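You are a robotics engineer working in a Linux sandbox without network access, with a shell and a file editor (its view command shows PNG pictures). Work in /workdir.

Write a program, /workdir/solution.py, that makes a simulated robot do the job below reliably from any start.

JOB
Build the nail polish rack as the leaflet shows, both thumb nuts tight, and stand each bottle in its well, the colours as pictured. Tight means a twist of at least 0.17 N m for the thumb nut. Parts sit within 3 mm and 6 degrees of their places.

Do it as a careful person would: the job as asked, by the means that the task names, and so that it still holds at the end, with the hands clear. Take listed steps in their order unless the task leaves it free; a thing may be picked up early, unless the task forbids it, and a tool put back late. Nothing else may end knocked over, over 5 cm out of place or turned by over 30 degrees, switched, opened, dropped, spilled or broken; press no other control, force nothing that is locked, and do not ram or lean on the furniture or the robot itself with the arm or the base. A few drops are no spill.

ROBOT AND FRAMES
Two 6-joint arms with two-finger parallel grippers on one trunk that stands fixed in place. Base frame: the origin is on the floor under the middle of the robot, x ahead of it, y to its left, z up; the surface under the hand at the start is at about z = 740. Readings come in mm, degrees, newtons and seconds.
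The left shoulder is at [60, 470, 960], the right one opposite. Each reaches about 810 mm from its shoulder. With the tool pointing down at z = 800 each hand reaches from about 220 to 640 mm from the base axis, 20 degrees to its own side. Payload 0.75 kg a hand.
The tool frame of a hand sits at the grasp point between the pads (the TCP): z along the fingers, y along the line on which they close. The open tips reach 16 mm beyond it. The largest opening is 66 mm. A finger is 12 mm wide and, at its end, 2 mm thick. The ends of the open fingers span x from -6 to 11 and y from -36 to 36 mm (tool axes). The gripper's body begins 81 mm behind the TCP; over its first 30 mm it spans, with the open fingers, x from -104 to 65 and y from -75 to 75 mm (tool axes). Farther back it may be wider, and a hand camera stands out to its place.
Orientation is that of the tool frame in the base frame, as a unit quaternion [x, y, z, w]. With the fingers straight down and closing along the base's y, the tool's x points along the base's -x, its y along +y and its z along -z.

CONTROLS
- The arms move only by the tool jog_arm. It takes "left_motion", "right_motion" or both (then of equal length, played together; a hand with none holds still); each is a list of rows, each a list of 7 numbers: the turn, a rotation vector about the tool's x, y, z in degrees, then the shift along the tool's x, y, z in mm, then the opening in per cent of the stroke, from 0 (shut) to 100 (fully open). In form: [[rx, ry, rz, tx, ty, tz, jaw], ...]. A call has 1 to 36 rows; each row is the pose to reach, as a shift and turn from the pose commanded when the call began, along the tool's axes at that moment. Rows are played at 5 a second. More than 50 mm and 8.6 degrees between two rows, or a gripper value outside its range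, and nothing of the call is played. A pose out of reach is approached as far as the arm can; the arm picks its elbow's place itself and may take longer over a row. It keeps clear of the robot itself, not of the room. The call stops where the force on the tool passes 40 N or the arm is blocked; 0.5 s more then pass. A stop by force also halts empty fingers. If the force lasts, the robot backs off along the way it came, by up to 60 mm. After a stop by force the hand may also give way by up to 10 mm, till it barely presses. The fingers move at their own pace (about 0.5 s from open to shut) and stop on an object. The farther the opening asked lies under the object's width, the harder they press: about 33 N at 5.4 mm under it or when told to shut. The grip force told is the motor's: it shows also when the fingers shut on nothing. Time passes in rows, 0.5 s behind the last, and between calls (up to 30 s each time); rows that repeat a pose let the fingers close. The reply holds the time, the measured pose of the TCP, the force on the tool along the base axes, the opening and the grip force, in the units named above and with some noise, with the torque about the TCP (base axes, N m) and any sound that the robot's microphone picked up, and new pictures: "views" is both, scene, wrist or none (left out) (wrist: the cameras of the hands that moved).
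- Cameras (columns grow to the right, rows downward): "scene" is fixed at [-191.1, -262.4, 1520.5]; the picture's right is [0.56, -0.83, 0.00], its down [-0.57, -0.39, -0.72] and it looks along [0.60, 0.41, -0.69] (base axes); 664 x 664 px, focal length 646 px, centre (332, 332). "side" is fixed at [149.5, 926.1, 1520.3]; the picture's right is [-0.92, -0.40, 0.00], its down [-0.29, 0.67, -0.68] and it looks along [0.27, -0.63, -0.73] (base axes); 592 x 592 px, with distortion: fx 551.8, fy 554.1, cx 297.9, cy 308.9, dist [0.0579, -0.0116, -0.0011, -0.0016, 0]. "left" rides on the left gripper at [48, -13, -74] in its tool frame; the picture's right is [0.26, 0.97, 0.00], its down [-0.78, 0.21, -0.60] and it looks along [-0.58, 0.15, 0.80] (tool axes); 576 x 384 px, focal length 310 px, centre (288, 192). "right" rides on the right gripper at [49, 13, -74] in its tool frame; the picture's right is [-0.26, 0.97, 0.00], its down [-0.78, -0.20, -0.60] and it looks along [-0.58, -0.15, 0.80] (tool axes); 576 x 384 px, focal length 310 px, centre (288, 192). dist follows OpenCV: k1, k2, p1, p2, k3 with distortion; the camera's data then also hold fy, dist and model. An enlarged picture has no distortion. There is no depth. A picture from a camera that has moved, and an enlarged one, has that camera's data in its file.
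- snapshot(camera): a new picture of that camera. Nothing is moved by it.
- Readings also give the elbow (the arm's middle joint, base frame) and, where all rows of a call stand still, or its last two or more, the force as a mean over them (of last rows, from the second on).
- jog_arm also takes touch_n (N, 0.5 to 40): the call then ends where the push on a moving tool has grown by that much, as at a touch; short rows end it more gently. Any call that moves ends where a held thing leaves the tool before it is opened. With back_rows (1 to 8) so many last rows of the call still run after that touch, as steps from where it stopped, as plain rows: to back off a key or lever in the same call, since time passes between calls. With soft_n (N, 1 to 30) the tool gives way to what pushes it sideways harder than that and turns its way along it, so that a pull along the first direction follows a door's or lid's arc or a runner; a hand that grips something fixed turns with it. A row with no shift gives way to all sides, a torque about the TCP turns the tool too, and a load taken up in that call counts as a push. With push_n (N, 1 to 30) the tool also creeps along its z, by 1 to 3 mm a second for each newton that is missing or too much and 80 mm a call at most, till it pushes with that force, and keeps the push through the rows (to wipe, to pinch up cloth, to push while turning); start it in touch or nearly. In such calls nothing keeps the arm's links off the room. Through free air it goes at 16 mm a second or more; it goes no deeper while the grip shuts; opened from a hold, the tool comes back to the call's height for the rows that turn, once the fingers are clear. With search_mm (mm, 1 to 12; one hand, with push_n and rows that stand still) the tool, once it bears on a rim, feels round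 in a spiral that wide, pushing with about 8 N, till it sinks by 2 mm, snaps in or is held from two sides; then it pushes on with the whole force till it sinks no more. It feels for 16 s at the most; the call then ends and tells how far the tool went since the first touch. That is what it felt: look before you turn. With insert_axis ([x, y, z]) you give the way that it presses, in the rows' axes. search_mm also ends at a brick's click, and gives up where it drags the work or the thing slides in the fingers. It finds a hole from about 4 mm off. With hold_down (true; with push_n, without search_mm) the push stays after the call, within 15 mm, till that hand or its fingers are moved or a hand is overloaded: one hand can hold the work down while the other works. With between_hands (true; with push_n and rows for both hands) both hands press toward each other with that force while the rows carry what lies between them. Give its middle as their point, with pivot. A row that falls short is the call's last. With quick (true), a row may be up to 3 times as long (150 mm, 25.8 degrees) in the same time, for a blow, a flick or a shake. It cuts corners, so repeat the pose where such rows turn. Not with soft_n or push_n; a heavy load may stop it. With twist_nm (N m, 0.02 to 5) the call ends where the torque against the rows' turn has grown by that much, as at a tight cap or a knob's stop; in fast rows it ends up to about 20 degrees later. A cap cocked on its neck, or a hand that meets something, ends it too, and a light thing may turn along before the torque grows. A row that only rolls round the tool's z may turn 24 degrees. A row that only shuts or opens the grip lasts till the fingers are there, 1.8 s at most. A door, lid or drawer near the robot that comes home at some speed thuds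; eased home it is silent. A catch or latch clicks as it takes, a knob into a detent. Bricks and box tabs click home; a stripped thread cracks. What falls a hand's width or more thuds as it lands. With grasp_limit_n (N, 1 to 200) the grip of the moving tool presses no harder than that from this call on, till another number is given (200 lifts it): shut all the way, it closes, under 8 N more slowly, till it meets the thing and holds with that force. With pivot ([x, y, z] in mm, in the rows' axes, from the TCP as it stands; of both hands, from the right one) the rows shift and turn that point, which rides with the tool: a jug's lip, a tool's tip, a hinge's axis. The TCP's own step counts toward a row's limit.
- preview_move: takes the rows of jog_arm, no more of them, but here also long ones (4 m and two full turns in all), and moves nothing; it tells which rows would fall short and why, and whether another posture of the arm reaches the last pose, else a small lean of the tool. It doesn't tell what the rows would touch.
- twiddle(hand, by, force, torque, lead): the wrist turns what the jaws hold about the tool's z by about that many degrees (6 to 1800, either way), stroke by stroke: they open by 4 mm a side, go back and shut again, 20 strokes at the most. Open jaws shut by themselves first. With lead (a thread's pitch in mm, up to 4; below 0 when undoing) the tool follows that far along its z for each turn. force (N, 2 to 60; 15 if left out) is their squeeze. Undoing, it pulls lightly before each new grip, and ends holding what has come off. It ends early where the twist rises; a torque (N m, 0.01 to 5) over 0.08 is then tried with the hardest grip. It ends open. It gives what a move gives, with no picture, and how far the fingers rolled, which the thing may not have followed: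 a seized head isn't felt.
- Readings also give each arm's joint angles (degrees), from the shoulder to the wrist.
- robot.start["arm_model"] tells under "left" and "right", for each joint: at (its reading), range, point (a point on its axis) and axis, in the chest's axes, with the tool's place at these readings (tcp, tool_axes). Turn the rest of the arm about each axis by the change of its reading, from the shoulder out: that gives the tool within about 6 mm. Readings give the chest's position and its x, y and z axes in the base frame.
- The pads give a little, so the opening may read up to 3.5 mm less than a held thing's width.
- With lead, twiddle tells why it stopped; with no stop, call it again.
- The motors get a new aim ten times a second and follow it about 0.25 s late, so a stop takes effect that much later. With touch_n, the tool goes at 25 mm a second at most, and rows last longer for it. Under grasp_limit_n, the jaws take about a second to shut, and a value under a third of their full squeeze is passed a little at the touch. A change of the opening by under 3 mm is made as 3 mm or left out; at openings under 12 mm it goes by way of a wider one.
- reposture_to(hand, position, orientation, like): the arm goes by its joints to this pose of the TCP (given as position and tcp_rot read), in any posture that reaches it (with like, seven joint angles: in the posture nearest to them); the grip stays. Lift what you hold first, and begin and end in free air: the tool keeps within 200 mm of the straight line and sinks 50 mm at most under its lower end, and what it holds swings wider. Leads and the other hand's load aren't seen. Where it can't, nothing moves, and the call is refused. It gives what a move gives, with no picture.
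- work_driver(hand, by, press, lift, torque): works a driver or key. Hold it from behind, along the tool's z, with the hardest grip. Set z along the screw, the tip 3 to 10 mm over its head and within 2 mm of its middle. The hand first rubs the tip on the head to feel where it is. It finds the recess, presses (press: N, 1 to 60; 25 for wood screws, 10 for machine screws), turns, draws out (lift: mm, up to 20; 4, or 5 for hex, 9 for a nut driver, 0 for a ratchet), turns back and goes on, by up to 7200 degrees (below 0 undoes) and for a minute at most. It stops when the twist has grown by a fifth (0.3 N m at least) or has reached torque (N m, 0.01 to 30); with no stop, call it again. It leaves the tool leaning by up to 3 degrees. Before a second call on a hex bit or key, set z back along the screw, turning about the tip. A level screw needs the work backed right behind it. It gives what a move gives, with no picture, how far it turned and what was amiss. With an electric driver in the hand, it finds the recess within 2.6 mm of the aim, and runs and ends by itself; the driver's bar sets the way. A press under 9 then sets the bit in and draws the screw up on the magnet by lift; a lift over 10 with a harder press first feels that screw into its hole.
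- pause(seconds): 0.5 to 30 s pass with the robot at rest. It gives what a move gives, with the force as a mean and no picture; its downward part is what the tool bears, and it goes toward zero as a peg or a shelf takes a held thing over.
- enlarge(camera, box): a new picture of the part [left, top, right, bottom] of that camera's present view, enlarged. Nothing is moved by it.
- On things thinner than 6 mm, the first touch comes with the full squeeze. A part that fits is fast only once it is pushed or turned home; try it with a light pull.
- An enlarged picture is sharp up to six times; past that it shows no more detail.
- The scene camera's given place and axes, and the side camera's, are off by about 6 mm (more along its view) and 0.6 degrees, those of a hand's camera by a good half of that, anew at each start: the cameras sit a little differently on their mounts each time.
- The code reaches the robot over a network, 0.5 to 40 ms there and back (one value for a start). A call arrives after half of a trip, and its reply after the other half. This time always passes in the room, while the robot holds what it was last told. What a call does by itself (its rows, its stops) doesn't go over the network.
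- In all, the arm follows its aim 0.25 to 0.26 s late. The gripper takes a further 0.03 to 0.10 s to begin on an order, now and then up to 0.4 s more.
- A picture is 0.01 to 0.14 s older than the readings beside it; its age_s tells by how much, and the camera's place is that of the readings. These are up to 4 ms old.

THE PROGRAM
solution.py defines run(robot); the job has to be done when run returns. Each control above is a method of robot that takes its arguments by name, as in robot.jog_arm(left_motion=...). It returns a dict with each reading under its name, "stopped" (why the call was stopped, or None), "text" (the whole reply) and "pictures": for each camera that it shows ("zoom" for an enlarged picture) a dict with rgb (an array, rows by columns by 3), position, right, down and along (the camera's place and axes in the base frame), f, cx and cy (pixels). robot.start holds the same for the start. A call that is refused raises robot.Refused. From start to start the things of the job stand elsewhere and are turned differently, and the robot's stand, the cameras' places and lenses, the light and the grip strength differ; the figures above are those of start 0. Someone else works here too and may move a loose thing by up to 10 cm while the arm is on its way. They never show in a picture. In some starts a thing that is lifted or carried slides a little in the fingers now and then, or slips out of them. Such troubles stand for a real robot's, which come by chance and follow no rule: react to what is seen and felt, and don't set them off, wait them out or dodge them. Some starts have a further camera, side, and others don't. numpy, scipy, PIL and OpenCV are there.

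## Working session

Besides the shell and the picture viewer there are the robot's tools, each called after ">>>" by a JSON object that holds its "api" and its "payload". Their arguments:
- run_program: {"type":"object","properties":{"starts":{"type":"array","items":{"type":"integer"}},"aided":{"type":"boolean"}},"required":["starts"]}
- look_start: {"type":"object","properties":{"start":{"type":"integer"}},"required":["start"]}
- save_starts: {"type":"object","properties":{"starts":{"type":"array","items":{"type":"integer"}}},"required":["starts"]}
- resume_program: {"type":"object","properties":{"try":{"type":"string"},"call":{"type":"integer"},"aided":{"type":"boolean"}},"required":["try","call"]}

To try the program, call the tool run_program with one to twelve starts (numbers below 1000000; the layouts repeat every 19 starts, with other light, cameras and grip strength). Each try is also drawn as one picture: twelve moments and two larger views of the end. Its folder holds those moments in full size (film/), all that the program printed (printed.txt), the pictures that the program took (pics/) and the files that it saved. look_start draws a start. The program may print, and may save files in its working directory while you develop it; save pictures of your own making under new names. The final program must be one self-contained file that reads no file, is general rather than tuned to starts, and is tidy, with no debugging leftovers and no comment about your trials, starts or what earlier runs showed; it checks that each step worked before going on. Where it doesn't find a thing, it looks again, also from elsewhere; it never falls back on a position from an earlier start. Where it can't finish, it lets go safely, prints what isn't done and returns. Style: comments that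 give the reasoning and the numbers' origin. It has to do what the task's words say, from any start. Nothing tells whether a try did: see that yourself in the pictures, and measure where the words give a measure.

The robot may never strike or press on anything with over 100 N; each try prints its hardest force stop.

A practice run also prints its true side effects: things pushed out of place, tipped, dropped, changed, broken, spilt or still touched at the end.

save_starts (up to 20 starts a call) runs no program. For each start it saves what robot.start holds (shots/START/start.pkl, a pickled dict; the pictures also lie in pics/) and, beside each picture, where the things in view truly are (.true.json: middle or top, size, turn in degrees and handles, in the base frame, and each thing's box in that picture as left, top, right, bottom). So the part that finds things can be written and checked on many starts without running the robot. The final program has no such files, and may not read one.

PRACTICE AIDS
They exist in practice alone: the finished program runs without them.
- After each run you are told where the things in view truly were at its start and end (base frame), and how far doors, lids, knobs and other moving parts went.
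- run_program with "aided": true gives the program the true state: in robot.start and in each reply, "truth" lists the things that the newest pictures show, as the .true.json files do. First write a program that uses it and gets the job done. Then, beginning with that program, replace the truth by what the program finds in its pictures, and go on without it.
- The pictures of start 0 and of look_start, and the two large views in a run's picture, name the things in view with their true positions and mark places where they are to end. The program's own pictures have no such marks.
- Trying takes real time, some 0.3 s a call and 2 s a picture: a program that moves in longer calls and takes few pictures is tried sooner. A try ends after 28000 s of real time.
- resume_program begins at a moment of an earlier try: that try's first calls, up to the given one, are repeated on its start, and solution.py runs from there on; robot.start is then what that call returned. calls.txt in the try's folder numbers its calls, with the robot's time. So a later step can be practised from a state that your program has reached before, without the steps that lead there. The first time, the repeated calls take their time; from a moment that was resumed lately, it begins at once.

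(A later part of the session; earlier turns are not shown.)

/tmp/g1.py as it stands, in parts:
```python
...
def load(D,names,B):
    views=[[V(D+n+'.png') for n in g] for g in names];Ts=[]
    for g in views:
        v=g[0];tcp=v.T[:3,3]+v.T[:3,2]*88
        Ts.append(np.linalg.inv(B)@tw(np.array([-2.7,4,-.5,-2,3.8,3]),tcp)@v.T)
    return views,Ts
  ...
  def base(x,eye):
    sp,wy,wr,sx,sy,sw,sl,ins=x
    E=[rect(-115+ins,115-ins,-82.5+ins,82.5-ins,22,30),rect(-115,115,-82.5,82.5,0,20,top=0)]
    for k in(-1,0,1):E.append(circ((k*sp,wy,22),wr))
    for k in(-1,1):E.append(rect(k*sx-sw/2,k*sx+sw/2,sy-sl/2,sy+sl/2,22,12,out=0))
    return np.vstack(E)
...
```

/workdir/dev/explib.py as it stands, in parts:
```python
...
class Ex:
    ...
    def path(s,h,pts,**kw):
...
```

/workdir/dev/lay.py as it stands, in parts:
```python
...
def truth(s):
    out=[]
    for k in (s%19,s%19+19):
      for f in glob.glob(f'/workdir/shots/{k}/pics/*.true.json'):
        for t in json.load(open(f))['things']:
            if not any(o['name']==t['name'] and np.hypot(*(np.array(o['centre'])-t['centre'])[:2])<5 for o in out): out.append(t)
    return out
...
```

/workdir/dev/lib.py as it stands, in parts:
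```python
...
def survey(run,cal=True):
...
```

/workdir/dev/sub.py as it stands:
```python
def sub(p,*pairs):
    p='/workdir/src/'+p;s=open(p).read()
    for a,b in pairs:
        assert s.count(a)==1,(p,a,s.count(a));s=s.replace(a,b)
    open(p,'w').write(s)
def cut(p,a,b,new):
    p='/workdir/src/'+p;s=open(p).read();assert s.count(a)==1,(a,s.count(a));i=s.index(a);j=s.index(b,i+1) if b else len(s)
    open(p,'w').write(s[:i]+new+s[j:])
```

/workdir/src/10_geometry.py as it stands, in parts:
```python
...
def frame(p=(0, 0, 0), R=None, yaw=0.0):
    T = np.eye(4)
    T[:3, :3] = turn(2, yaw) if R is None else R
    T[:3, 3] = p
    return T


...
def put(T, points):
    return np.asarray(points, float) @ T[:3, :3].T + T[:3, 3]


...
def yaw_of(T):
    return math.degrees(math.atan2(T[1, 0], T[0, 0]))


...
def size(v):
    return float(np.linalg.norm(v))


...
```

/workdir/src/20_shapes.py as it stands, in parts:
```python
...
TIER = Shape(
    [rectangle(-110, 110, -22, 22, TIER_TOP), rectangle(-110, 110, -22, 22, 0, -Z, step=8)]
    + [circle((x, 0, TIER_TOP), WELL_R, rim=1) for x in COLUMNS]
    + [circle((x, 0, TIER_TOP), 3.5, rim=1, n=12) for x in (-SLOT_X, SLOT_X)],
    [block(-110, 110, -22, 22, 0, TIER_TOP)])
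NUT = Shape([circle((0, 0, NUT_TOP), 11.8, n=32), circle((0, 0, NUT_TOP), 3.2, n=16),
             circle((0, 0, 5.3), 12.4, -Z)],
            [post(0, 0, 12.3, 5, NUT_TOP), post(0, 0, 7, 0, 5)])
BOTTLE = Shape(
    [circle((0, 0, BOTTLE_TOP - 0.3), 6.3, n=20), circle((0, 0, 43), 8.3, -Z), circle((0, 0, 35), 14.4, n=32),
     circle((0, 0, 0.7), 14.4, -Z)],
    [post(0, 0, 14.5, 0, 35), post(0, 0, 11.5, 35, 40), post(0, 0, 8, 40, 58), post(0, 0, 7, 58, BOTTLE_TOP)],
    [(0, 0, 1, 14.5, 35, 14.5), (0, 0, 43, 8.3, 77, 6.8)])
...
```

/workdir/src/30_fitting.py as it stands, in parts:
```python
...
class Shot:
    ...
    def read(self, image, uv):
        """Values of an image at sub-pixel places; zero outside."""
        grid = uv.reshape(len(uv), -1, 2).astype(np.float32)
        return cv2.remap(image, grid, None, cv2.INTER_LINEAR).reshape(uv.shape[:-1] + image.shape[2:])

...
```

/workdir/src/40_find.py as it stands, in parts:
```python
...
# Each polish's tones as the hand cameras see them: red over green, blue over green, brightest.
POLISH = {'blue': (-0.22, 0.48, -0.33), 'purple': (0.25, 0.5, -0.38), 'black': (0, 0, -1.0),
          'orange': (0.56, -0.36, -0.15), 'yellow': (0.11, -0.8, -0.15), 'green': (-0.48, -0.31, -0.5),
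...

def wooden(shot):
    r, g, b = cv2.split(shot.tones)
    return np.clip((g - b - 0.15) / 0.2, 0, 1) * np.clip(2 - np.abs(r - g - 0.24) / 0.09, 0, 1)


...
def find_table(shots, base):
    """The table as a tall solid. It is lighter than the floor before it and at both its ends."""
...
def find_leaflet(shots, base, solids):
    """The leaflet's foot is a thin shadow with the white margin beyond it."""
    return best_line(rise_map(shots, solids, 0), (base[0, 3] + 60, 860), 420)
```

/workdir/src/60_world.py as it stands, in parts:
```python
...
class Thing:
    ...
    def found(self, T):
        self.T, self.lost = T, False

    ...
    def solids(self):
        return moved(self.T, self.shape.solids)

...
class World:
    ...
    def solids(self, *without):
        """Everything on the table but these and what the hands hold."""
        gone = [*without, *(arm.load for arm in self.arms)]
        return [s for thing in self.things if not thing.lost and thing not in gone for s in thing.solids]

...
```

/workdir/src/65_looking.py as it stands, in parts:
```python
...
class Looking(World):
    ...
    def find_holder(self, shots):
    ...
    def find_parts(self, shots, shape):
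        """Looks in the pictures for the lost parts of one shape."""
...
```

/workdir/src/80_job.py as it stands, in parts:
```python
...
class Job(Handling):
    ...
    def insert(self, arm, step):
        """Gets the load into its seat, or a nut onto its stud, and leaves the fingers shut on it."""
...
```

```bash
cd /workdir; cat src/65_looking.py src/70_handling.py
```

```text
# ------------------------------------------------------------------ looking

# Places of the hand (distance and direction from its shoulder) whose pictures cover the table.
TOUR = {'left': ((330, -55), (470, -50), (470, -22), (470, 8), (330, 22), (330, -18)),
        'right': ((330, 18), (470, 20), (470, 48), (330, 55))}
# The ways in which a part can lie on the table, and what sets it off from the table.
STANDING = np.eye(4)
RESTS = {TIER: ([STANDING], wooden),
         SIDE: ([STANDING, frame((-40, 0, 6), turn(1, 90)), frame((40, 0, 6), turn(1, -90))], wooden),
         BOTTLE: ([STANDING, frame((-30, 0, 14.5), turn(1, 90))], busy),
         NUT: ([STANDING], wooden)}


class Looking(World):
    def look(self, arm, point, z, swing=0, tilts=(-25, -10, 0, 10, 20, 30, 40)):
        """A picture of a point from the height z, with the first tilt that can be had; or None."""
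        for tilt in tilts:
            R = down(azimuth(arm.hand, point) + swing, tilt)
            camera = frame(R=R) @ arm.mount
            ray = unit(camera[:3, 2] - 0.15 * camera[:3, 1])  # just clear of the fingertips
            T = frame(point + ray * (z + camera[2, 3] - point[2]) / ray[2] - camera[:3, 3], R)
            q = arm.reach(T)
            if q is not None and self.room(arm, q, FULL_OPENING, self.solids(), arm.grip) > 20:
                arm.jaw = arm.jaw if arm.load else FULL_OPENING
                self.go(arm, T)
                return arm.shot()
        return None

    def tour(self, swing=0):
        """Pictures of the whole table, looking down as steeply as the wrists allow."""
        shots = []
        for arm in (self.right, self.left):
            for distance, direction in TOUR[arm.hand]:
                place = SHOULDER[arm.hand] + turn(2, direction + swing / 3) @ (distance, 0, 70)
                poses = [frame(place, down(direction + swing, tilt)) for tilt in range(-25, 1, 5)]
                arm.jaw = arm.jaw if arm.load else FULL_OPENING
                self.go(arm, next(T for T in poses if arm.reach(T) is not None))
                shots.append(arm.shot())
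        return shots

    def study_rack(self, arm, doubt=KNOWN):
        """Looks at the rack with the wrist bent in several ways, which brings out the joints' offsets."""
        shots, seen, up = [], 0, 45 if self.built else 0
        for swing, tilts, z in ((0, (-10, 0, 10, 20, 30), 1000), (50, (0, 10, 20, 30), 950), (0, (25, 35), 930),
                                (-50, (0, 10, 20, 30), 950), (10, (-10, 0, 10, 20, 30), 915),
                                (25, (10, 20, 30), 980), (-25, (10, 20, 30), 980)):
            shot = self.look(arm, self.base.T[:3, 3] + up * Z, z + up, swing, tilts) if seen < 5 else None
            if shot:
                shots.append(shot)
                self.note_fingers(shot)
                seen += self.see_rack(shot, doubt[0] * 1.5 + 3, doubt)
        if seen < 3:
            self.base.lost = True
            raise Trouble('the rack is not where it was')
        arm.practised = True
        return shots

    def find_rack(self, shots, doubt):
        shape, parts = self.rack
        others, allowed = self.solids(*parts), distances(self.table, TABLE) < 0 if self.table else 1
        fits = [confirm(shots, shape, guess @ frame(yaw=angle), others, doubt, 30)
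                for guess in guesses(shots, BASE, STANDING, wooden, allowed)[:2] for angle in (0, 180)]
        best = max(fits, key=lambda found: found.share, default=Fit(None))
        if best.good(0.7, 100):
            self.move_rack(upright(best.T, TABLE))
            self.touched = True

    def find_holder(self, shots):
        loaded, others = joined([(HOLDER, STANDING)] + [(SIDE, T) for T in IN_HOLDER]), self.solids()
        allowed = (distances(self.table, TABLE) < -20) & (distances(others, TABLE + 8) > 30)
        fits = [confirm(shots, loaded, guess @ frame(yaw=angle), others)
                for guess in guesses(shots, HOLDER, STANDING, dark, allowed)[:3] for angle in range(0, 360, 90)]
        best = max(fits, key=lambda found: found.share, default=Fit(None))
        if best.good(0.68, 100):
            self.holder.found(upright(best.T, TABLE))
            for side, T in zip([part for part in self.parts if part.shape is SIDE], IN_HOLDER):
                side.found(self.holder.T @ T)

    def find_parts(self, shots, shape):
        """Looks in the pictures for the lost parts of one shape."""
        missing = [part for part in self.parts if part.lost and part.shape is shape]
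        if not missing:
            return
        rests, likeness = RESTS[shape]
        others = self.solids()
        # The table's near edge may lie in the robot's shadow, and seem farther off than it is.
        allowed = (distances(self.table, TABLE) < 10) & (distances(others, TABLE + 8) > 6)
        for rest in rests:
            poses = guesses(shots, shape, rest, likeness, allowed)[:8 + 5 * len(missing)]
            if shape is SIDE and rest is STANDING and not self.holder.lost:
                poses += [self.holder.T @ T for T in IN_HOLDER]
            fits, taken = [], self.solids(self.holder) if shape is SIDE else others
            for found in sorted((confirm(shots, shape, T, others) for T in poses), key=lambda found: -found.share):
                middle = put(found.T, shape.solids[0][0][None, :3, 3])
                if found.good(0.68, 30) and clearance(middle, taken)[0] > 4:
                    fits.append(found)
                    taken = taken + moved(found.T, shape.solids)
            cost = np.zeros((len(fits), len(missing)))
            if shape is BOTTLE:
                tones = [POLISH[part.name.split()[0]] for part in missing]
                for k, found in enumerate(fits):
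                    cost[k] = np.nan_to_num(np.linalg.norm(polish_seen(shots, found.T, others) - tones, axis=1), nan=1)
            for k, j in zip(*linear_sum_assignment(np.minimum(cost, 0.6) - [[f.share] for f in fits])) if fits else ():
                if cost[k, j] < 0.45:
                    missing[j].found(frame(fits[k].T[:3, 3], yaw=yaw_of(fits[k].T @ inv(rest))) @ frame(R=rest[:3, :3]))
            missing = [part for part in missing if part.lost]
            if not missing:
                return

    def survey(self):
        """Finds the base, calibrates both arms on it, and then finds the table and all that is on it."""
        shots = self.tour(35 if self.sightings else 0)
        for shot in shots:
            self.note_fingers(shot)
        self.find_rack(shots, UNCALIBRATED)
        if self.base.lost:
            raise Trouble('the base is not to be seen')
        for arm in self.arms:
            for shot in best_views([shot for shot in shots if shot.arm is arm], BASE, self.base.T, (), 2):
                arm.redate(shot)
                self.see_rack(shot, 40, UNCALIBRATED)
            shots += self.study_rack(arm, UNCALIBRATED)
        for shot in shots:
            shot.arm.redate(shot)
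        self.table = find_table(shots, self.base.T)
        self.find_holder(shots)
        self.find_parts(shots, TIER)
        self.leaflet.found(find_leaflet(shots, self.base.T, self.solids()))
        for shape in (BOTTLE, NUT):
            self.find_parts(shots, shape)

    def find_lost(self):
        """Looks for what is lost: around its last place from three sides, then all over the table, twice."""
        shots = []
        for swing in (0, 45, -45, -30, 35):
            lost = [thing for thing in [self.base, *self.parts] if thing.lost]
            if not lost:
                return
            if swing % 45:
                shots += self.tour(swing)
            elif lost[0].T is not None:
                point = np.r_[lost[0].T[:2, 3], TABLE]
                arm = min(self.arms, key=lambda arm: stretch(arm.hand, point) + 300 * bool(arm.load))
                shots += filter(None, [self.look(arm, point, 1020, swing)])
            if shots and self.base.lost:
                self.find_rack(shots, LOOSE)
            if shots and self.holder.lost:
                self.find_holder(shots)
            for shape in RESTS if shots and not self.base.lost else ():
                self.find_parts(shots, shape)
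        lost = [thing.name for thing in [self.base, *self.parts] if thing.lost]
        if lost:
            raise Trouble(f'not to be seen: {", ".join(lost)}')

    def measure(self, shot, part, search=10):
        """Refines the pose of a part that lies loose; False if it isn't there."""
        others = self.in_the_way(part)
        found = fit(shot, part.shape, part.T, LOOSE, others, search)
        if not found.good(0.6, 20):
            return False
        shift = gap(found.T, part.T) * (1, 1, 1, 0, 0, not (part.is_round and lean_of(part.T) < 5))
        part.found(nudge(part.T, shift))
        return True

    def check_around(self, shot, *without):
        """Notices loose parts that have gone from where this picture should show them well."""
        for part in self.loose:
            if part.lost or part in without or size(part.T[:3, 3] - shot.eye) > 300:
                continue
            others = self.in_the_way(part)
            if len(shot.visible(part.shape, part.T, others)) > 0.6 * len(part.shape.edges(part.T, shot.eye)):
                part.lost = fit(shot, part.shape, part.T, LOOSE, others, 8).share < 0.4


# ------------------------------------------------- picking up and putting down

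PAD = np.array([0.0, 0, 7])  # between the pads and on the wrist's axis, in the tool frame
# A hold: the tool's pose in the part's frame, its tilt, the part's width there, the opening to come with.
Hold = collections.namedtuple('Hold', 'tool tilt width opening')


def holds(point, headings, tilts, width, opening):
    return [Hold(frame(point, down(heading, tilt)) @ frame(-PAD), tilt, width, opening)
            for tilt in tilts for heading in headings]


ALL_ROUND, SLIGHT, STEEP = range(0, 360, 15), (0, 10, -10, 20, -20, 30, -30), (38, 46, 54, 60, 66, 74)
# Upright holds come first. Steep ones reach far things, and stand fallen ones up again.
# Bottles are taken by the cap, which leaves room beside their neighbours in the rack.
HOLDS = {BOTTLE: holds((0, 0, 62), ALL_ROUND, SLIGHT + STEEP, 14.5, 40),
         NUT: holds((0, 0, 12.5), ALL_ROUND, SLIGHT + STEEP[:2], 25, 48),
         TIER: [hold for tilt in SLIGHT for x in (0, 30, -30)
                for hold in holds((x, 0, 12.5), (0, 180), [tilt], 44, FULL_OPENING)],
         SIDE: holds((0, 18, 66), (90, -90), SLIGHT + STEEP[:2], 12, 36)
         + [hold for tilt in STEEP[2:] for s in (1, -1)
            for hold in holds((-6 * s, 24, 70), [90 - 90 * s], [tilt], 48, FULL_OPENING)]}
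# Beyond these tilts the camera loses sight of the place where a part goes in; a nut has to be spun.
MOST_TILT = {BOTTLE: 30, NUT: 0, TIER: 20, SIDE: 20}


def poses_like(part, T):
    """The poses that are as good as T by the part's symmetry."""
    turns = ALL_ROUND if part.is_round else (0, 180) if part.shape is TIER else (0,)
    return [T @ frame(yaw=angle) for angle in turns]


def before(part, T, hold):
    """The tool's pose from which the camera has the whole part in view, just before a hold."""
    R, x, y = (T @ hold.tool)[:3, :3], *put(hold.tool, PAD)[:2]
    middle = put(T, (x, y, part.shape.height / 2))
    return frame(middle - R @ (-12, 0, max(60, part.shape.height / 2 + 38)), R)


class Handling(Looking):
    def strain(self, arm, tool, above, opening, solids):
        """How awkward it is to come to a tool pose from the one above it; infinite if it can't be done."""
        q, high = arm.reach(tool), arm.reach(above, slack=2)
        if q is None or high is None:
            return math.inf
        balls = arm.balls(q, opening)
        if (balls[:, 2] - 1.3 * balls[:, 3]).min() < TABLE:
            return math.inf
        room = min(self.room(arm, joints, opening, solids) for joints in (q, (q + high) / 2, high))
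        if room < 2.5:
            return math.inf
        return 3 * max(0, 12 - room) + abs(q[5]) / 15 + abs(q[3]) / 10 + max(0, 42 - q[2]) / 2

    def best_drop(self, arm, part, tool, width, target, solids):
        """The least strain of putting a part down at the target, and the pose that gives it."""
        return min(((self.strain(arm, T @ tool, raised(T @ tool, 45), width + 12, solids), T)
                    for T in poses_like(part, target)), key=lambda option: option[0])

    def best_hold(self, arm, part, source, target, solids, most_tilt=90):
        """The cost and the hold for taking a part from the source to the target, if one is given."""
        best, drops = (math.inf, None), {}
        for hold in HOLDS[part.shape]:
            cost = abs(hold.tilt) + size(put(hold.tool, PAD)[:2]) * (part.shape is TIER)
            if abs(hold.tilt) > most_tilt or cost > best[0]:
                continue
            key = hold.tilt if part.is_round else id(hold)
            cost += drops.get(key, 0)
            if cost < best[0]:
                cost += self.strain(arm, source @ hold.tool, before(part, source, hold), hold.opening, solids)
            if cost < best[0] and target is not None and key not in drops:
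                drops[key] = self.best_drop(arm, part, hold.tool, hold.width, target, solids)[0]
                cost += drops[key]
            if cost < best[0]:
                best = cost, hold
        return best

    def free_places(self, part, arms, solids):
        """Upright poses on the bare table, the handiest for these arms first."""
        room = np.minimum(distances(solids, TABLE + 8), 12 - distances(self.table, TABLE)).astype(np.float32)
        cost = np.linalg.norm(GRID - part.T[:2, 3], axis=2) / 250
        for arm in arms:
            cost += np.maximum(np.abs(stretch(arm.hand, GRID) - 430) - 80, 0) / 40
        yaws, costs = [0] if part.is_round else range(0, 180 if part.shape is TIER else 360, 30), []
        for yaw in yaws:
            outline = distances(moved(frame(yaw=yaw), part.shape.solids), 8, footprint_cells(part.shape)) < 0
            margin = cv2.erode(room, outline.astype(np.uint8))
            costs.append(np.where(margin > 22, cost + np.maximum(50 - margin, 0) / 15, np.inf))
        costs = np.array(costs)
        while np.isfinite(costs.min()):
            k, i, j = np.unravel_index(costs.argmin(), costs.shape)
            yield frame((*GRID[i, j], TABLE), yaw=yaws[k])
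            costs[k][np.linalg.norm(GRID - GRID[i, j], axis=2) < 30] = np.inf

    def measure_grip(self, shot):
        """Finds how the load lies in the fingers; it can only slide and swing between the pads."""
        arm = shot.arm
        view, shape, doubt = shot.seen_from(shot.tool), arm.load.shape, (3, 1, 1.5, 0.8, 3, 0.8)
        found = fit(view, shape, arm.grip, doubt, search=4)
        if found.share < 0.68:
            swings = [frame(PAD, turn(1, angle)) @ frame(-PAD) @ arm.grip for angle in range(-24, 25, 8)]
            fits = [fit(view, shape, T, (8, 1, 8, 1.5, 6, 1.5), search=12) for T in swings]
            found = max([found] + [f for f in fits if f.good(found.share + 0.1, 15)], key=lambda f: f.share)
        if found.good(0.5, 15):
            arm.grip = found.T

    def pick(self, arm, part, hold):
        arm.jaw = hold.opening
        self.go(arm, before(part, part.T, hold))
        shot = arm.shot()
        if not self.measure(shot, part):
            part.lost = True
            raise Trouble(f'the {part.name} is not where it was')
        self.check_around(shot, part)
        tool = part.T @ hold.tool
        arm.glide(tool @ frame(-14 * Z), 12, hold=0)
        arm.glide(tool, 6)
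        arm.settle(tool, PAD, 1.2, 1.0)
        arm.set_jaw(0)
        if not hold.width - 4 < arm.opening < hold.width + 2.5:
            arm.set_jaw(hold.opening)
            raise Trouble(f'the fingers have missed the {part.name}')
        arm.load, arm.grip, arm.width = part, inv(arm.pose) @ part.T, arm.opening
        arm.grip[1, 3] -= put(arm.grip @ hold.tool, PAD)[1]  # the pads have centred it
        arm.glide(raised(arm.pose, 25), 8, hold=0, free=False)

    def let_go(self, arm):
        """Opens the fingers where they are, and takes them up clear of the part."""
        part = arm.load
        arm.relax()
        part.found(arm.pose @ arm.grip)
        arm.load = arm.grip = None
        arm.set_jaw(min(FULL_OPENING, arm.width + 14))
        arm.glide(self.lifted(arm, arm.pose, part.T[2, 3] + part.shape.height + 34), 12, hold=3, free=False)

    def put_down(self, arm, place):
        part = arm.load
        place = self.best_drop(arm, part, inv(arm.grip), arm.width, place, self.solids())[1]
        self.go(arm, raised(place @ inv(arm.grip), 25))
        self.measure_grip(arm.shot())
        arm.glide(raised(place @ inv(arm.grip), 6), 8)
        arm.glide(raised(place @ inv(arm.grip), -5), 3, free=False)
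        self.let_go(arm)
        part.T = upright(part.T, TABLE)

    def shift(self, part, keep_free=(), onward=None):
        """Stands a part somewhere else: off the solids `keep_free`, and where `onward` (an arm and
        a target) can take it from. Returns False if there is no such place."""
        now = self.solids(part)
        later, best = now + list(keep_free), (math.inf,)
        for giver in sorted(self.arms, key=lambda arm: stretch(arm.hand, part.T[:3, 3])):
            if self.best_hold(giver, part, part.T, None, now)[1] is None:
                continue
            taker, target = onward or (giver, None)
            for place in itertools.islice(self.free_places(part, (giver, taker), later), 30):
                cost = self.best_hold(taker, part, place, target, later, MOST_TILT[part.shape])[0]
                first, hold = self.best_hold(giver, part, part.T, place, now) if cost < best[0] else (math.inf, None)
                if first + cost < best[0]:
                    best = first + cost, giver, hold, place
                    if first + cost < abs(hold.tilt) + 45:
                        break
        if len(best) == 1:
            return False
        _, giver, hold, place = best
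        self.pick(giver, part, hold)
        self.put_down(giver, place)
        return True

    def put_aside(self, arm):
        """Stands the load on the nearest free place that the arm can get it to."""
        part, solids = arm.load, self.solids()
        part.T = arm.pose @ arm.grip
        for place in itertools.islice(self.free_places(part, [arm], solids), 60):
            if self.best_drop(arm, part, inv(arm.grip), arm.width, place, solids)[0] < math.inf:
                return self.put_down(arm, place)
        raise Trouble(f'there is no place for the {part.name}')

    def get_clear(self):
        """After a mishap: finds out whether a load is gone, and lifts a hand that is low."""
        for arm in self.arms:
            if arm.load and arm.opening < arm.width - 4:
                arm.load.T, arm.load.lost = arm.pose @ arm.grip, True
                arm.load = arm.grip = None
            if not arm.load and arm.jaw == 0:
                arm.set_jaw(min(FULL_OPENING, arm.opening + 14))
            above = self.lifted(arm, arm.pose, min(arm.pose[2, 3] + 45, 980))
            if above is not None and arm.pose[2, 3] < 970:
                arm.glide(above, 8, free=False)
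```

```bash
cd /workdir; cat src/80_job.py; cat dev/truth.py; cat dev/plan.py; cat dev/lay.py
```

```text
# ----------------------------------------------------------------- the job

# With the hand upright and above the studs an arm reaches 577 mm from its shoulder.
EASY_STRETCH, FULL_STRETCH = 545, 570
# The points of the base over which the hand has to stand upright: the studs and the sides' holds.
KEY_POINTS = np.array([(x, y, 0) for x in (-SLOT_X, SLOT_X) for y in (SLOT_Y + PIN_Y, SLOT_Y + 18)])
SLIDING_ROOM = 20
# Where to aim, beside the measured place, at each new try to get a part in (mm).
PECKS = ((0, 0), (0, 0), (1.2, 0), (-1.2, 0), (0, 1.2), (0, -1.2))
# The stop on twist leaves the wrist's friction out, so even the last of these passes 0.17 N m.
TWISTS = (0.26, 0.26, 0.23, 0.2)


def way_through(*poses):
    """Poses along straight legs through the given ones, some 25 mm apart at the base's ends."""
    way = [poses[0]]
    for A, B in itertools.pairwise(poses):
        v = gap(B, A)
        way += [nudge(A, v * k) for k in np.linspace(0, 1, round((size(v[:3]) + 2 * abs(v[5])) / 25) + 1)[1:]]
    return way


def finished(T, last):
    """The solids of a rack at T that is built as far as the parts of the shape `last`."""
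    end = max(k for k, step in enumerate(STEPS) if step.shape is last) + 1
    return moved(T, BASE.solids) + [s for step in STEPS[:end] for s in moved(T @ step.seat, step.shape.solids)]


class Job(Handling):
    # ---- step 1: the base, where the left hand can work all over it

    def way_for_base(self):
        """The way to a place for the base that costs least in stretching, sliding and clearing up."""
        B, best = self.base.T, (math.inf, None)
        corners = np.array([(x, y, 0) for x in (-115, 115) for y in (-82.5, 82.5)])
        things = [self.holder, self.leaflet] + [part for part in self.loose if part.shape is not SIDE]
        outlines = [put(thing.T, outline_balls(thing.shape)[:, :3]) for thing in things]
        outlines = [points[points[:, 2] < TABLE + 6] + 10 * Z for points in outlines]
        points, firsts = np.vstack(outlines), np.cumsum([0] + [len(points) for points in outlines[:-1]])

        def gaps(way):
            return np.minimum.reduceat(clearance(points, [s for T in way for s in moved(T, BASE.solids)]), firsts)

        wanted, options = np.minimum(gaps([B]) - 3, SLIDING_ROOM), []
        for x, y, angle in itertools.product(range(260, 520, 10), range(-40, 330, 10), (0, 12, -12, 25, -25, 40, -40)):
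            T = frame((x, y, TABLE), yaw=yaw_of(B) + angle)
            far = stretch('left', put(T, KEY_POINTS)).max()
            if far < FULL_STRETCH - 8 and clearance(put(T, corners), self.table).max() < 0:
                # In handlings of a part; the farther from the right arm, the more bottles have to be passed over.
                options.append((max(0, far - EASY_STRETCH) / 12 + apart(T, B) / 200 + abs(angle) / 15
                                + stretch('right', T[:3, 3]) / 80, T))
        for cost, T in sorted(options, key=lambda option: option[0]):
            if cost > best[0]:
                break
            corner = frame((T[0, 3], B[1, 3], TABLE), T[:3, :3])
            for way, detour in ((way_through(B, T), 0), (way_through(B, corner, T), 0.3)):
                hit = gaps(way) < wanted
                if not hit[:2].any() and cost + detour + hit.sum() < best[0]:
                    best = cost + detour + hit.sum(), way
        if best[1] is None:
            raise Trouble('there is no place for the base within reach')
        return best[1]

    def clear_for(self, way):
        """Moves the parts that lie in the base's way, or that the finished rack would shut in."""
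        swept = [s for T in way for s in moved(T, BASE.solids)]
        for part in sorted(self.loose, key=lambda part: part.T[0, 3]):
            points = put(part.T, outline_balls(part.shape)[:, :3])
            in_way = clearance(points, swept).min() < min(SLIDING_ROOM, clearance(points, self.base.solids).min()) - 4
            rack = finished(way[-1], part.shape)
            solids = rack + self.holder.solids + self.leaflet.solids
            if in_way or all(self.best_hold(arm, part, part.T, None, solids)[1] is None for arm in self.arms):
                if not self.shift(part, swept + rack) and in_way:
                    raise Trouble(f'the {part.name} lies in the way of the base')

    def best_pinch(self, way):
        """The arm, the hold on one of the base's end walls and the part of the way that it can slide it."""
        solids, best = self.solids(self.base), (math.inf,)
        pinches = [hold for x in (-108.2, 108.2) for y in (0, 20, -15, 45)
                   for hold in holds((x, y, BASE_TOP), (90, -90), SLIGHT + STEEP[:1], 13.5, 25)]
        for arm, hold in itertools.product(self.arms, pinches):
            strains = []
            for T in way:
                strains.append(self.strain(arm, T @ hold.tool, raised(T @ hold.tool, 45), hold.opening, solids))
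                if strains[-1] == math.inf:
                    strains.pop()
                    break
            if len(strains) > 1:
                # Pulled by its leading end the base follows; pushed, it tends to swing out.
                lead = put(way[0] @ hold.tool, PAD)[:2] - way[0][:2, 3]
                cost = (100 * (len(way) - len(strains)) + max(strains) + abs(hold.tilt) / 2
                        - 20 * unit(lead) @ unit(way[-1][:2, 3] - way[0][:2, 3]))
                if cost < best[0]:
                    best = cost, arm, hold, way[:len(strains)]
        if len(best) == 1:
            raise Trouble('the base cannot be taken hold of')
        return best[1:]

    def slide_base(self, way):
        """Slides the base by the wall beside a slot. It is too heavy to lift by one end, and it lags
        and turns in the fingers, so the camera steers it."""
        arm, hold, way = self.best_pinch(way)
        arm.jaw = hold.opening
        self.go(arm, raised(self.base.T @ hold.tool, 45))
        self.see_rack_or_fail(arm.shot())
        tool = self.base.T @ hold.tool @ frame(-2.5 * X)  # the blades lie beside the wrist's axis
        arm.glide(raised(tool, 16), 12)
        arm.settle(raised(tool, 16), PAD, 1.0, 1.5)
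        arm.glide(tool, 6)
        arm.set_jaw(0)
        if abs(arm.opening - hold.width) > 2.5:
            raise Trouble('the fingers have missed the wall of the base')
        self.touched, wall = True, inv(arm.pose) @ self.base.T
        for arm_ in self.arms:
            arm_.practised = False
        pad = put(inv(wall), PAD)
        for ahead in way[2:-1:2] + way[-1:] * 2:
            lag = np.clip(wrap(yaw_of(arm.pose @ wall) - yaw_of(self.base.T)), -10, 10)
            ahead = ahead @ frame(pad, yaw=lag) @ frame(-pad)
            lead = 3 * unit(put(ahead, pad) - put(arm.pose, PAD)) * (1, 1, 0)
            arm.glide(nudge(ahead @ inv(wall), np.r_[lead, 0, 0, 0]), 6, hold=3, free=False)
            guess = upright(arm.pose @ wall @ frame(pad, yaw=-lag) @ frame(-pad), TABLE)
            shot = arm.shot()
            starts = [guess @ frame(pad, yaw=angle) @ frame(-pad) for angle in (0, 4, -4, 9, -9)]
            found = max((fit(shot, BASE, T, (4, 4, 0.5, 0.3, 0.3, 4), self.solids(self.base), 5) for T in starts),
                        key=lambda found: found.count)
            self.move_rack(upright(found.T, TABLE) if found.good(0.6, 20) else guess)
            print('slide', gap(way[-1], self.base.T)[[0, 1, 5]], (put(self.base.T, pad) - put(arm.pose, PAD)), lag, found.share, found.count, arm.opening, arm.reading('contact_force'))
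            if size(put(way[-1], pad) - put(self.base.T, pad)) < 6 and abs(gap(way[-1], self.base.T)[5]) < 3 or not found.good(0.6, 20):
                break
        arm.relax()
        arm.set_jaw(hold.opening)
        arm.glide(raised(arm.pose, 45), 10, hold=0, free=False)
        shot = self.look(arm, self.base.T[:3, 3], 960)
        self.base.lost = not (shot and self.see_rack(shot, 20, LOOSE))

    def place_base(self):
        for _ in range(5):
            self.find_lost()
            if stretch('left', put(self.base.T, KEY_POINTS)).max() < FULL_STRETCH:
                return self.clear_for([self.base.T])
            way = self.way_for_base()
            self.clear_for(way)
            self.slide_base(way)
        raise Trouble('the base does not come within reach')

    # ---- steps 2 to 8: one part after the other

    def see_rack_or_fail(self, shot):
        if not (self.see_rack(shot) or self.see_rack(shot, 20, LOOSE)):
            self.base.lost = True
            raise Trouble('the rack is not where it was')

    def fetch(self, step):
        """Returns the arm that holds the part for a step, in a way that lets it put the part in."""
        for _ in range(4):
            self.find_lost()
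            target, most = self.base.T @ step.seat, MOST_TILT[step.shape]
            for arm in self.arms:
                if arm.load:
                    tool = inv(arm.grip)
                    if (arm.load.name == step.name and -tool[2, 2] > math.cos(math.radians(most + 8))
                            and self.best_drop(arm, arm.load, tool, arm.width, target, self.solids())[0] < math.inf):
                        return arm
                    self.put_aside(arm)
            parts = [part for part in self.loose if part.name == step.name]
            options = [(*self.best_hold(arm, part, part.T, target, self.solids(part), most), arm, part)
                       for part in parts for arm in self.arms]
            _, hold, arm, part = min(options, key=lambda option: option[0])
            if hold is None:
                self.bring_nearer(parts, target)
                continue
            if not arm.practised:
                self.study_rack(arm)
            self.pick(arm, part, hold)
            return arm
        raise Trouble(f'the {step.name} cannot be got into a hand')

    def bring_nearer(self, parts, target):
        """Stands one of the parts where an arm can take it to the target, or takes a neighbour away from it."""
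        for taker in sorted(self.arms, key=lambda arm: stretch(arm.hand, target[:3, 3])):
            for part in sorted(parts, key=lambda part: stretch(taker.hand, part.T[:3, 3])):
                if self.shift(part, onward=(taker, target)):
                    return
        for part in parts:
            for other in sorted(self.loose, key=lambda other: apart(other.T, part.T))[1:4]:
                solids, room = self.solids(part, other), [post(*part.T[:2, 3], 130, TABLE, TABLE + 12)]
                if any(self.best_hold(arm, part, part.T, None, solids)[1] for arm in self.arms) and self.shift(other, room):
                    return
        raise Trouble(f'the {parts[0].name} is out of reach')

    def height_in_hand(self, arm, seat):
        """How far the load's highest end is above its seat."""
        ends = {TIER: [(-SLOT_X, 0, 0), (SLOT_X, 0, 0)], SIDE: [(0, -44, 0), (0, 44, 0)]}.get(arm.load.shape, [(0, 0, 0)])
        return put(inv(self.base.T @ seat) @ arm.pose @ arm.grip, ends)[:, 2].max()

    def enter_straight(self, arm, S, rise):
        """Hovers over the place, trims the aim there, and lowers the load over the pins or into the hole."""
        foot, is_tier = arm.grip[:3, 3], arm.load.shape is TIER
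        touching = raised(S @ inv(arm.grip), rise)
        arm.glide(raised(touching, 4), 6)
        arm.settle(touching, foot, 0.45, 0.2 if is_tier else 4, hover=4)
        arm.land(foot, S[2, 3] + rise - 6.5, rock=1.2 * is_tier)

    def enter_by_corner(self, arm, S, rise):
        """A side fits its slot with 0.5 mm to spare. Tipped, its lowest corner finds the slot from
        2 mm off; it is then drawn into the slot's corner and righted there."""
        sx, sy = np.sign(put(inv(S), SHOULDER[arm.hand])[:2])
        corner = np.array([6 * sx, 48 * sy, 0])

        def tool(inside_x, inside_y, height, along, across):
            place = (sx * (6.4 - inside_x), sy * (48.4 - inside_y), rise + height)
            return S @ frame(place, turn(0, -sy * along) @ turn(1, sx * across)) @ frame(-corner) @ inv(arm.grip)

        arm.glide(tool(2.2, 3, 5, 4, 6), 8)
        arm.settle(tool(2.2, 3, 5, 4, 6), put(arm.grip, corner), 0.8, 0.5)
        for pose in ((2.2, 3, -5, 4, 6), (-1.2, -1.2, -6, 4, 6), (-0.3, -1.2, -7, 4, 0), (0, -0.8, -9, 0, 0)):
            arm.glide(tool(*pose), 3, hold=1, free=False)

    def insert(self, arm, step):
        """Gets the load into its seat, or a nut onto its stud, and leaves the fingers shut on it."""
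        part = arm.load
        # How far above its seat the part first touches the rack.
        rise = {SIDE: BASE_TOP - SLOT_FLOOR, BOTTLE: WELL_DEPTH, NUT: STUD_TOP - STEP_HIGH - TIER_TOP,
                TIER: PIN_TOP - STEP_LOW if step.seat is LOWER_TIER else STUD_TOP - STEP_HIGH}[part.shape]
        seat = inv(self.base.T) @ self.best_drop(arm, part, inv(arm.grip), arm.width, self.base.T @ step.seat,
                                                 self.solids())[1]
        # The lower tier passes the sides' upper steps with 2 mm to spare, so it comes from the front.
        aside = frame((0, -8 * (step.seat is LOWER_TIER), rise + 25))
        for peck in PECKS:
            self.go(arm, self.base.T @ aside @ seat @ inv(arm.grip))
            shot = arm.shot()
            self.measure_grip(shot)
            self.see_rack_or_fail(shot)
            S = self.base.T @ frame((*peck, 0)) @ seat
            self.touched = True
            (self.enter_by_corner if part.shape is SIDE else self.enter_straight)(arm, S, rise)
            self.measure_grip(arm.shot())
            print('entered', part.name, gap(arm.pose @ arm.grip, self.base.T @ seat), round(self.height_in_hand(arm, seat) - rise, 1), arm.reading('contact_force'))
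            if self.height_in_hand(arm, seat) < rise - 2:
                if part.shape is NUT:
                    return seat
                arm.glide(raised(S @ inv(arm.grip), -6), 4, free=False)
                print('home', round(self.height_in_hand(arm, seat), 1), arm.reading('contact_force'))
                if self.height_in_hand(arm, seat) < 3:
                    return seat
            arm.glide(raised(arm.pose, rise + 10 - put(inv(S) @ arm.pose, arm.grip[:3, 3])[2]), 4, free=False)
        self.put_aside(arm)
        raise Trouble(f'the {part.name} does not go in')

    def tighten(self, arm, nut):
        """Spins a nut down in strokes, then turns it slowly till the twist is reached."""
        def regrip():
            arm.set_jaw(34)
            arm.roll(-150 - arm.rolled, 23)
            arm.sync()
            # The fingertips, 16 mm beyond the TCP, stay 4 mm over the tier.
            arm.settle(frame(nut.T[:3, 3] + 20 * Z, down(yaw_of(arm.pose) + 180)), PAD, 0.8, 5)
            arm.set_jaw(0)
            if abs(arm.opening - 23.7) > 2:
                raise Trouble('the fingers have missed the nut')

        def meets(angle, step, twist):
            stopped = arm.roll(angle, step, twist_nm=twist)
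            if stopped and 'torque' not in stopped:
                raise Trouble(f'the {arm.hand} arm was stopped: {stopped}')
            print('stroke', twist, round(arm.rolled), arm.reading('ft_torque'), bool(stopped))
            return bool(stopped)

        twists = list(TWISTS)
        for _ in range(14):  # 6 mm of thread with a pitch of 1 mm take 7 or 8 strokes
            regrip()
            if meets(300, 18, 0.08):
                regrip()
                if meets(70, 2, twists[0]):
                    break
                twists = twists[1:] or twists
        else:
            raise Trouble('the nut does not get tight')
        arm.relax()
        arm.set_jaw(38)
        arm.glide(self.lifted(arm, arm.pose, nut.T[2, 3] + 55), 10, hold=3, free=False)

    def misfit(self, shots, part):
        """How far (mm) a built part is seen from its seat, or None if the pictures don't show the seat."""
        others = self.in_the_way(part)
        views = best_views(shots, part.shape, part.T, others)
        fits = [fit(view, part.shape, part.T, (1.5, 1.5, 3, 1.5, 1.5, 1.5), others, 5) for view in views]
        print('misfit', part.name, [(round(f.share, 2), f.count, gap(f.T, part.T)) for f in fits])
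        if not fits:
            return None
        return min(size(gap(f.T, part.T)[:3]) if f.good(0.5, 15) else math.inf for f in fits)

    def do(self, step):
        part = next((part for part in self.built if size((part.seat - step.seat)[:3, 3]) < 1), None)
        if part is None:
            arm = self.fetch(step)
            part, seat = arm.load, self.insert(arm, step)
            if part.shape is NUT:
                arm.roll(150 - arm.rolled, 14)
                arm.load = arm.grip = None
            else:
                self.let_go(arm)
            part.seat, part.T = seat, self.base.T @ seat
        else:
            arm = self.left
        if part.shape is NUT:
            self.tighten(arm, part)
        shot = arm.shot()
        self.see_rack(shot)
        self.misfit([shot], part)

    def attempt(self, action, *arguments):
        for _ in range(6):
            try:
                return action(*arguments)
            except Trouble as trouble:
                print(f'{self.last["time"]:.0f} s: {trouble}')
                with contextlib.suppress(Trouble):
                    self.get_clear()
        raise Trouble('too many tries')

    def build(self):
        self.attempt(self.survey)
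        self.attempt(self.place_base)
        for step in STEPS:
            self.attempt(self.do, step)
        for arm in self.arms:
            self.park(arm)

def truth_things(w,truth):
    sh={'rack base':BASE,'stepped rack side':SIDE,'rack tier':TIER,'thumb nut':NUT}
    out=[]
    for t in truth:
        s=sh.get(t['name'],BOTTLE if 'polish' in t['name'] else None)
        if s is None: continue
        out.append(Thing(t['name'].replace(' nail polish',' bottle'),s,frame((*t['centre'][:2],t['foot_top_z'][0]),yaw=t['yaw'])))
    return out
def truth_init(w):
    w.things=truth_things(w,w.robot.start['truth'])
    w.base=[t for t in w.things if t.shape is BASE][0]
    s=[t for t in w.things if t.shape is SIDE]
    w.things.append(Thing('holder',HOLDER,frame((*((s[0].T+s[1].T)/2)[:2,3],740),s[0].T[:3,:3])))
def tell(w,*names):
    r=w.call('snapshot',camera='scene')
    for t in r.get('truth',[]):
        if any(n in t['name'] for n in names) and not('nut' in t['name'] and t['centre'][2]<760): print('   TRUE',*[v for k,v in t.items() if k not in('box','size')])
def calib(w,arm):
    w.landmarks.append(w.base.T);k=len(w.landmarks)-1;n=0
    b=w.base.T[:3,3];az=math.degrees(math.atan2(*(b-SHOULDER[arm.hand])[1::-1]))
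    for turn_,tilt,dist in((0,0,260),(50,0,190),(-50,0,190),(0,25,200),(15,-10,150)):
        R=down(az+turn_,tilt);look=R@[-.3,0,.95];T=w.lifted(arm,frame(b-look*dist,R),900)
        if T is None: continue
        w.travel(arm,T,hold=3);s=arm.shot();w.note_fingers(s)
        f=max((fit(s,BASE,w.landmarks[k],UNCALIBRATED,w.solids(w.base),start=fit(s,BASE,w.landmarks[k],UNCALIBRATED,w.solids(w.base),search=45 if n==0 else 15,start=nudge(w.landmarks[k],[0,0,0,0,0,dy])).T) for dy in((-5,0,5) if n==0 else (0,))),key=lambda f:f.count)
        print('cal',arm.hand,round(f.share,2),f.count,gap(f.T,w.landmarks[k]))
        if f.good(.7,80): w.note(s,k,f);w.calibrate();n+=1
    w.base.T=w.landmarks[k];print(arm.offsets,gap(arm.mount,arm.given_mount),w.base.T[:2,3],yaw_of(w.base.T))
_n=[0]
def dbg(shot,items,z=1.5):
    im=((shot.rgb/255.)**.75*255).astype(np.uint8);im=cv2.resize(im,None,fx=z,fy=z,interpolation=cv2.INTER_CUBIC)
    for it in items:
        E=shot.visible(*it)
        if len(E)==0: continue
        uv,n,o,s=shot.find_edges(E,2)
        for p,ok in zip(uv,(abs(o)<1)&(s>3.5)):
            cv2.circle(im,tuple(int(a) for a in np.round(((p+.5)*z-.5)*8)),7,(0,255,0) if ok else (255,0,0),-1,cv2.LINE_AA,3)
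    _n[0]+=1;cv2.imwrite(f'd{_n[0]:03d}.jpg',im[...,::-1])
SHAPES=[BASE,SIDE,TIER,NUT,BOTTLE,HOLDER]
def save_state(w,name='state'):
    n=len(w.robot.log)-1+getattr(w,'call0',0)
    arms=[{k:v for k,v in a.__dict__.items() if k not in('job','load')}|{'load':w.things.index(a.load) if a.load else None} for a in w.arms]
    th=[{**t.__dict__,'shape':SHAPES.index(t.shape)} for t in w.things]
    rest={k:v for k,v in w.__dict__.items() if isinstance(v,(int,float,str,np.ndarray,tuple))};rest['landmarks']=w.landmarks;rest['sightings']=[(w.arms.index(s[0]),*s[1:]) for s in w.sightings]
    pickle.dump((n,arms,th,rest),open(f'{name}.pkl','wb'));print('STATE',name,n)
def load_state(cls,robot,f):
    n,arms,th,rest=pickle.load(open('/workdir/runs/'+f,'rb'))
    robot.start=robot.pause(seconds=.5);robot.start['pictures']={h:dict(position=(0,0,0),right=X,down=Y,along=Z) for h in HANDS}
    w=cls(robot);w.__dict__.update(rest);w.call0=n;w.things=[]
    for d in th: t=Thing(d['name'],None,None);t.__dict__.update(d);t.shape=SHAPES[d['shape']];w.things.append(t)
    w.base=[t for t in w.things if t.shape is BASE][0]
    for a,d in zip(w.arms,arms): a.__dict__.update({k:v for k,v in d.items() if k!='trim'});a.load=None if d['load'] is None else w.things[d['load']]
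    w.sightings=[(w.arms[s[0]],*s[1:]) for s in w.sightings]
    return w

def aimed(a,p,R,z):
    cam=frame((0,0,0),R)@a.mount;d=unit(cam[:3,2]-.15*cam[:3,1]);return frame(p-d*(z+cam[2,3]-p[2])/-d[2]-cam[:3,3],R)
def orbit(w,a,p,z,views,rack=True):
    az=math.degrees(math.atan2(*(p-SHOULDER[a.hand])[1::-1]))
    for hd,tilt in views:
        T=aimed(a,p,down(az+hd,tilt),z)
        if a.reach(T) is None: print('skip');continue
        w.travel(a,T,hold=3);s=a.shot()
        if rack: w.note_fingers(s);w.see_rack(s)
# kinematic dry run of the planners on the true layouts
exec(open('/workdir/dev/lib.py').read());sys.path.insert(0,'/workdir/dev');from lay import truth
import time
EDGE={4:222,12:222};LEAF={3:(735,128,-3),4:(707,122,-10),7:(718,-40,1.5),8:(756,124,4),12:(623,58,1.5),14:(741,60,-10)}
class Dry(Job):
    def __init__(s,L,rng=None):
        st=pickle.load(open('/workdir/shots/0/start.pkl','rb'));Job.__init__(s,type('R',(),{'start':st}));s.log=[];tr=truth(L)
        for t in tr:
            n={'rack base':'base','stepped rack side':'side','rack tier':'tier'}.get(t['name'],t['name'].replace('nail polish','bottle'))
            next(x for x in s.things if x.name==n and x.lost).found(frame((*t['centre'][:2],t['foot_top_z'][0]),yaw=t['yaw']))
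        sd=s.parts[:2];s.holder.found(frame((*((sd[0].T+sd[1].T)/2)[:2,3],740),sd[0].T[:3,:3]))
        pts=np.vstack([put(t.T,outline_balls(t.shape)[:,:3]) for t in s.things if not t.lost])
        s.table=moved(frame((EDGE.get(L,min(262,pts[:,0].min()-5)),50,740)),[block(0,900,-650,720,-1e3,1e3)])
        x,y,a=LEAF.get(L,(pts[abs(pts[:,1]-50)<230,0].max()+35,50,0));s.leaflet.found(frame((x,y,740),yaw=a))
        for a in s.arms: a.practised=True
        s.B0=s.base.T
    def pick(s,arm,part,hold): arm.load,arm.grip,arm.width=part,inv(hold.tool),hold.width;s.log.append(f'{arm.hand[0].upper()}{part.name[:3]}{hold.tilt or ""}')
    def put_down(s,arm,place): arm.load.T=s.best_drop(arm,arm.load,inv(arm.grip),arm.width,place,s.solids())[1];arm.load=arm.grip=None;s.log[-1]+=f'>({place[0,3]:.0f},{place[1,3]:.0f})'
    def slide_base(s,goal):
        arm,hold,g=s.best_pinch(goal);g=g[-1];s.log.append(f'SLIDE{arm.hand[0]}{hold.tilt}({g[0,3]:.0f},{g[1,3]:.0f},{wrap(yaw_of(g)-yaw_of(s.base.T)):.0f};{apart(g,s.base.T):.0f})');s.move_rack(g)
    def do(s,step):
        arm=s.fetch(step);p=arm.load;p.seat=step.seat;p.T=s.base.T@p.seat;arm.load=arm.grip=None
    def find_lost(s): pass
if __name__=='__main__':
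  for L in map(int,sys.argv[1:]):
    t=time.time();j=Dry(L)
    try:
        j.place_base()
        for st in STEPS: j.do(st)
    except Trouble as e: j.log.append('FAIL '+str(e))
    print(L,f'{time.time()-t:.0f}s',round(stretch('left',put(j.base.T,KEY_POINTS)).max()),len(j.log),*j.log,flush=True)
import json,glob,numpy as np,cv2
def truth(s):
    out=[]
    for k in (s%19,s%19+19):
      for f in glob.glob(f'/workdir/shots/{k}/pics/*.true.json'):
        for t in json.load(open(f))['things']:
            if not any(o['name']==t['name'] and np.hypot(*(np.array(o['centre'])-t['centre'])[:2])<5 for o in out): out.append(t)
    return out
COL={'red':(220,0,0),'pink':(255,130,180),'white':(200,200,200),'orange':(255,130,0),'yellow':(230,220,0),'green':(0,160,0),'blue':(0,0,255),'purple':(130,0,200),'black':(0,0,0)}
if __name__=='__main__':
  S=.3;ims=[]
  for s in range(19):
    im=np.full((int(620*S),int(1300*S),3),255,np.uint8)
    P=lambda x,y:(int((720-y)*S),int((760-x)*S))
    for y in(470,-470):
        cv2.circle(im,P(60,y),int(572*S),(150,150,255),1);cv2.circle(im,P(60,y),int(660*S),(220,220,220),1)
    T=truth(s)
    for t in T:
        c=np.array(t['centre'][:2]);a=np.radians(t['yaw']);R=np.array([[np.cos(a),-np.sin(a)],[np.sin(a),np.cos(a)]])
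        n=t['name']
        if 'polish' in n: cv2.circle(im,P(*c),int(15*S)+1,COL[n.split()[0]],-1)
        elif 'nut' in n: cv2.circle(im,P(*c),int(12*S)+1,(120,100,0),2)
        else:
            w,h=t['size'][:2];cv2.polylines(im,[np.array([P(*(c+R@[i*w/2,j*h/2])) for i,j in((1,1),(1,-1),(-1,-1),(-1,1))])],True,(150,90,20),1)
            if 'base' in n:
                for x in(-95,95): cv2.circle(im,P(*(c+R@[x,45.5])),2,(255,0,0),-1)
                for x in(-50,0,50): cv2.circle(im,P(*(c+R@[x,-57])),4,(150,90,20),1)
    cv2.putText(im,f'{s} n={len(T)}',(3,14),0,.45,(0,0,0));im[-1]=0;im[:,-1]=0;ims.append(im)
  ims.append(ims[0]*0+255)
  cv2.imwrite('/tmp/m.png',np.vstack([np.hstack(ims[i*4:i*4+4]) for i in range(5)])[...,::-1])
```

```bash
cd /workdir; cat > /tmp/e.py <<'EOF'
exec(open('/workdir/dev/sub.py').read())
cut('40_find.py',"POLISH = {","\n\n\ndef wooden","""POLISH = {'blue': (-0.25, 0.46, -0.4), 'purple': (0.31, 0.59, -0.43), 'black': (0, 0, -1.2),
          'orange': (0.57, -0.42, -0.16), 'yellow': (0.1, -0.77, -0.12), 'green': (-0.52, -0.36, -0.58),
          'red': (0.82, 0.05, -0.38), 'pink': (0.36, 0.12, -0.2), 'white': (0, -0.02, -0.23)}""")
EOF
python3 /tmp/e.py
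cat > dev/det.py <<'EOF'
exec(open('/workdir/dev/lib.py').read());sys.path.insert(0,'/workdir/dev');from lay import truth
import time
for s in map(int,sys.argv[1:]):
    shots,D=survey(f'025_start{s}')
    st=pickle.load(open('/workdir/shots/0/start.pkl','rb'));j=Job(type('R',(),{'start':st}));tr=truth(s)
    t=time.time()
    b=[x for x in tr if 'base' in x['name']][0];j.base.found(frame((*b['centre'][:2],740),yaw=b['yaw']))
    j.table=find_table(shots,j.base.T);j.find_holder(shots);j.find_parts(shots,TIER);j.leaflet.found(find_leaflet(shots,j.base.T,j.solids()))
    for sh in (BOTTLE,NUT): j.find_parts(shots,sh)
    T,h,_=j.table[0]
    print(s,s%19,f'{time.time()-t:.0f}s table',put(T,(-450,0,0))[:2],round(yaw_of(T),1),'leaf',j.leaflet.T[:2,3],yaw_of(j.leaflet.T))
    o=[]
    for p in j.parts:
        n={'side':'stepped rack side','tier':'rack tier'}.get(p.name,p.name.replace('bottle','nail polish'))
        o.append(p.name[:4]+' '+('LOST' if p.lost else f"{min(size(p.T[:2,3]-x['centre'][:2]) for x in tr if x['name']==n):.1f}"))
    print('   ',*o)
EOF
python3 dev/det.py 41 42 45 & python3 dev/det.py 46 50 52; wait
```

```text
46 8 15s table [247.5 152.5] 0.0 leaf [755.2 125.2] 5.249999999999999
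    side 5.4 side 5.4 tier 4.5 tier 5.7 thum 3.8 thum 4.0 blue 4.4 purp 4.1 blac 3.5 oran 4.2 yell 3.0 gree 3.7 red  2.9 pink 3.2 whit 4.4
50 12 14s table [212.5  52.5] 0.0 leaf [623.28  60.49] 1.5000000000000002
    side 4.9 side 5.0 tier 5.3 tier 7.1 thum 6.2 thum 4.6 blue 3.1 purp 5.2 blac 3.6 oran 3.6 yell 2.1 gree 3.4 red  2.6 pink 2.7 whit 1.9
52 14 12s table [246.73 -44.99] 0.8 leaf [741.09  59.67] -10.5
    side 9.3 side 9.0 tier 6.6 tier 10.3 thum 6.2 thum 6.2 blue 6.1 purp 2.3 blac 6.5 oran 4.3 yell 2.8 gree 4.8 red  4.6 pink 4.0 whit 5.5
41 3 15s table [252.5  97.5] 0.0 leaf [734.88 128.22] -3.0000000000000004
    side 4.4 side 4.4 tier 5.7 tier 5.8 thum 3.3 thum 3.7 blue 2.8 purp 3.1 blac 6.1 oran 4.0 yell 6.1 gree 2.8 red  0.4 pink 3.0 whit 2.1
42 4 15s table [220. 145.] 0.0 leaf [707.32 124.41] -10.5
    side 8.4 side 8.5 tier 8.9 tier 11.8 thum 4.8 thum 10.9 blue 7.9 purp 3.6 blac 5.9 oran 4.5 yell 4.5 gree 3.6 red  3.9 pink 1.4 whit 6.8
45 7 14s table [247.5   2.5] 0.0 leaf [719.17 -37.26] 0.7500000000000001
    side 8.5 side 7.8 tier 7.3 tier 8.3 thum 5.5 thum 6.2 blue 5.4 purp 6.0 blac 6.9 oran 5.2 yell 6.7 gree 4.9 red  7.8 pink 6.5 whit 6.7
```

```bash
cd /workdir; ls runs | tail -12; ls runs/025_start41 runs/025_start41/film; tail -5 runs/025_start41/calls.txt; cat runs/025_start41/printed.txt | tail -20; du -sh runs; df -h /workdir | tail -1
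```

```text
019_start0
020_start0
021_start0
022_start0
023_start0
024_start0
025_start41
025_start42
025_start45
025_start46
025_start50
025_start52
runs/025_start41:
calls.txt
film
film.png
log.pkl
pics
printed.txt
solution.py
survey.pkl

runs/025_start41/film:
00_0s.png
01_5s.png
02_12s.png
03_18s.png
04_24s.png
05_29s.png
06_35s.png
07_43s.png
08_50s.png
09_59s.png
10_66s.png
11_69s.png
38 62.4 s snapshot
39 66.2 s jog_arm
40 66.2 s snapshot
41 69.3 s jog_arm
42 69.3 s snapshot
left 5 [-0.19  0.04 -0.22  1.03 -0.56  2.28]
skip
right 4 [-0.86 -0.02  0.16  1.22  0.34 -3.07]
real 84 sim None calls 43
394M	runs
/dev/vda        252G  2.1G   80G   3% /
```

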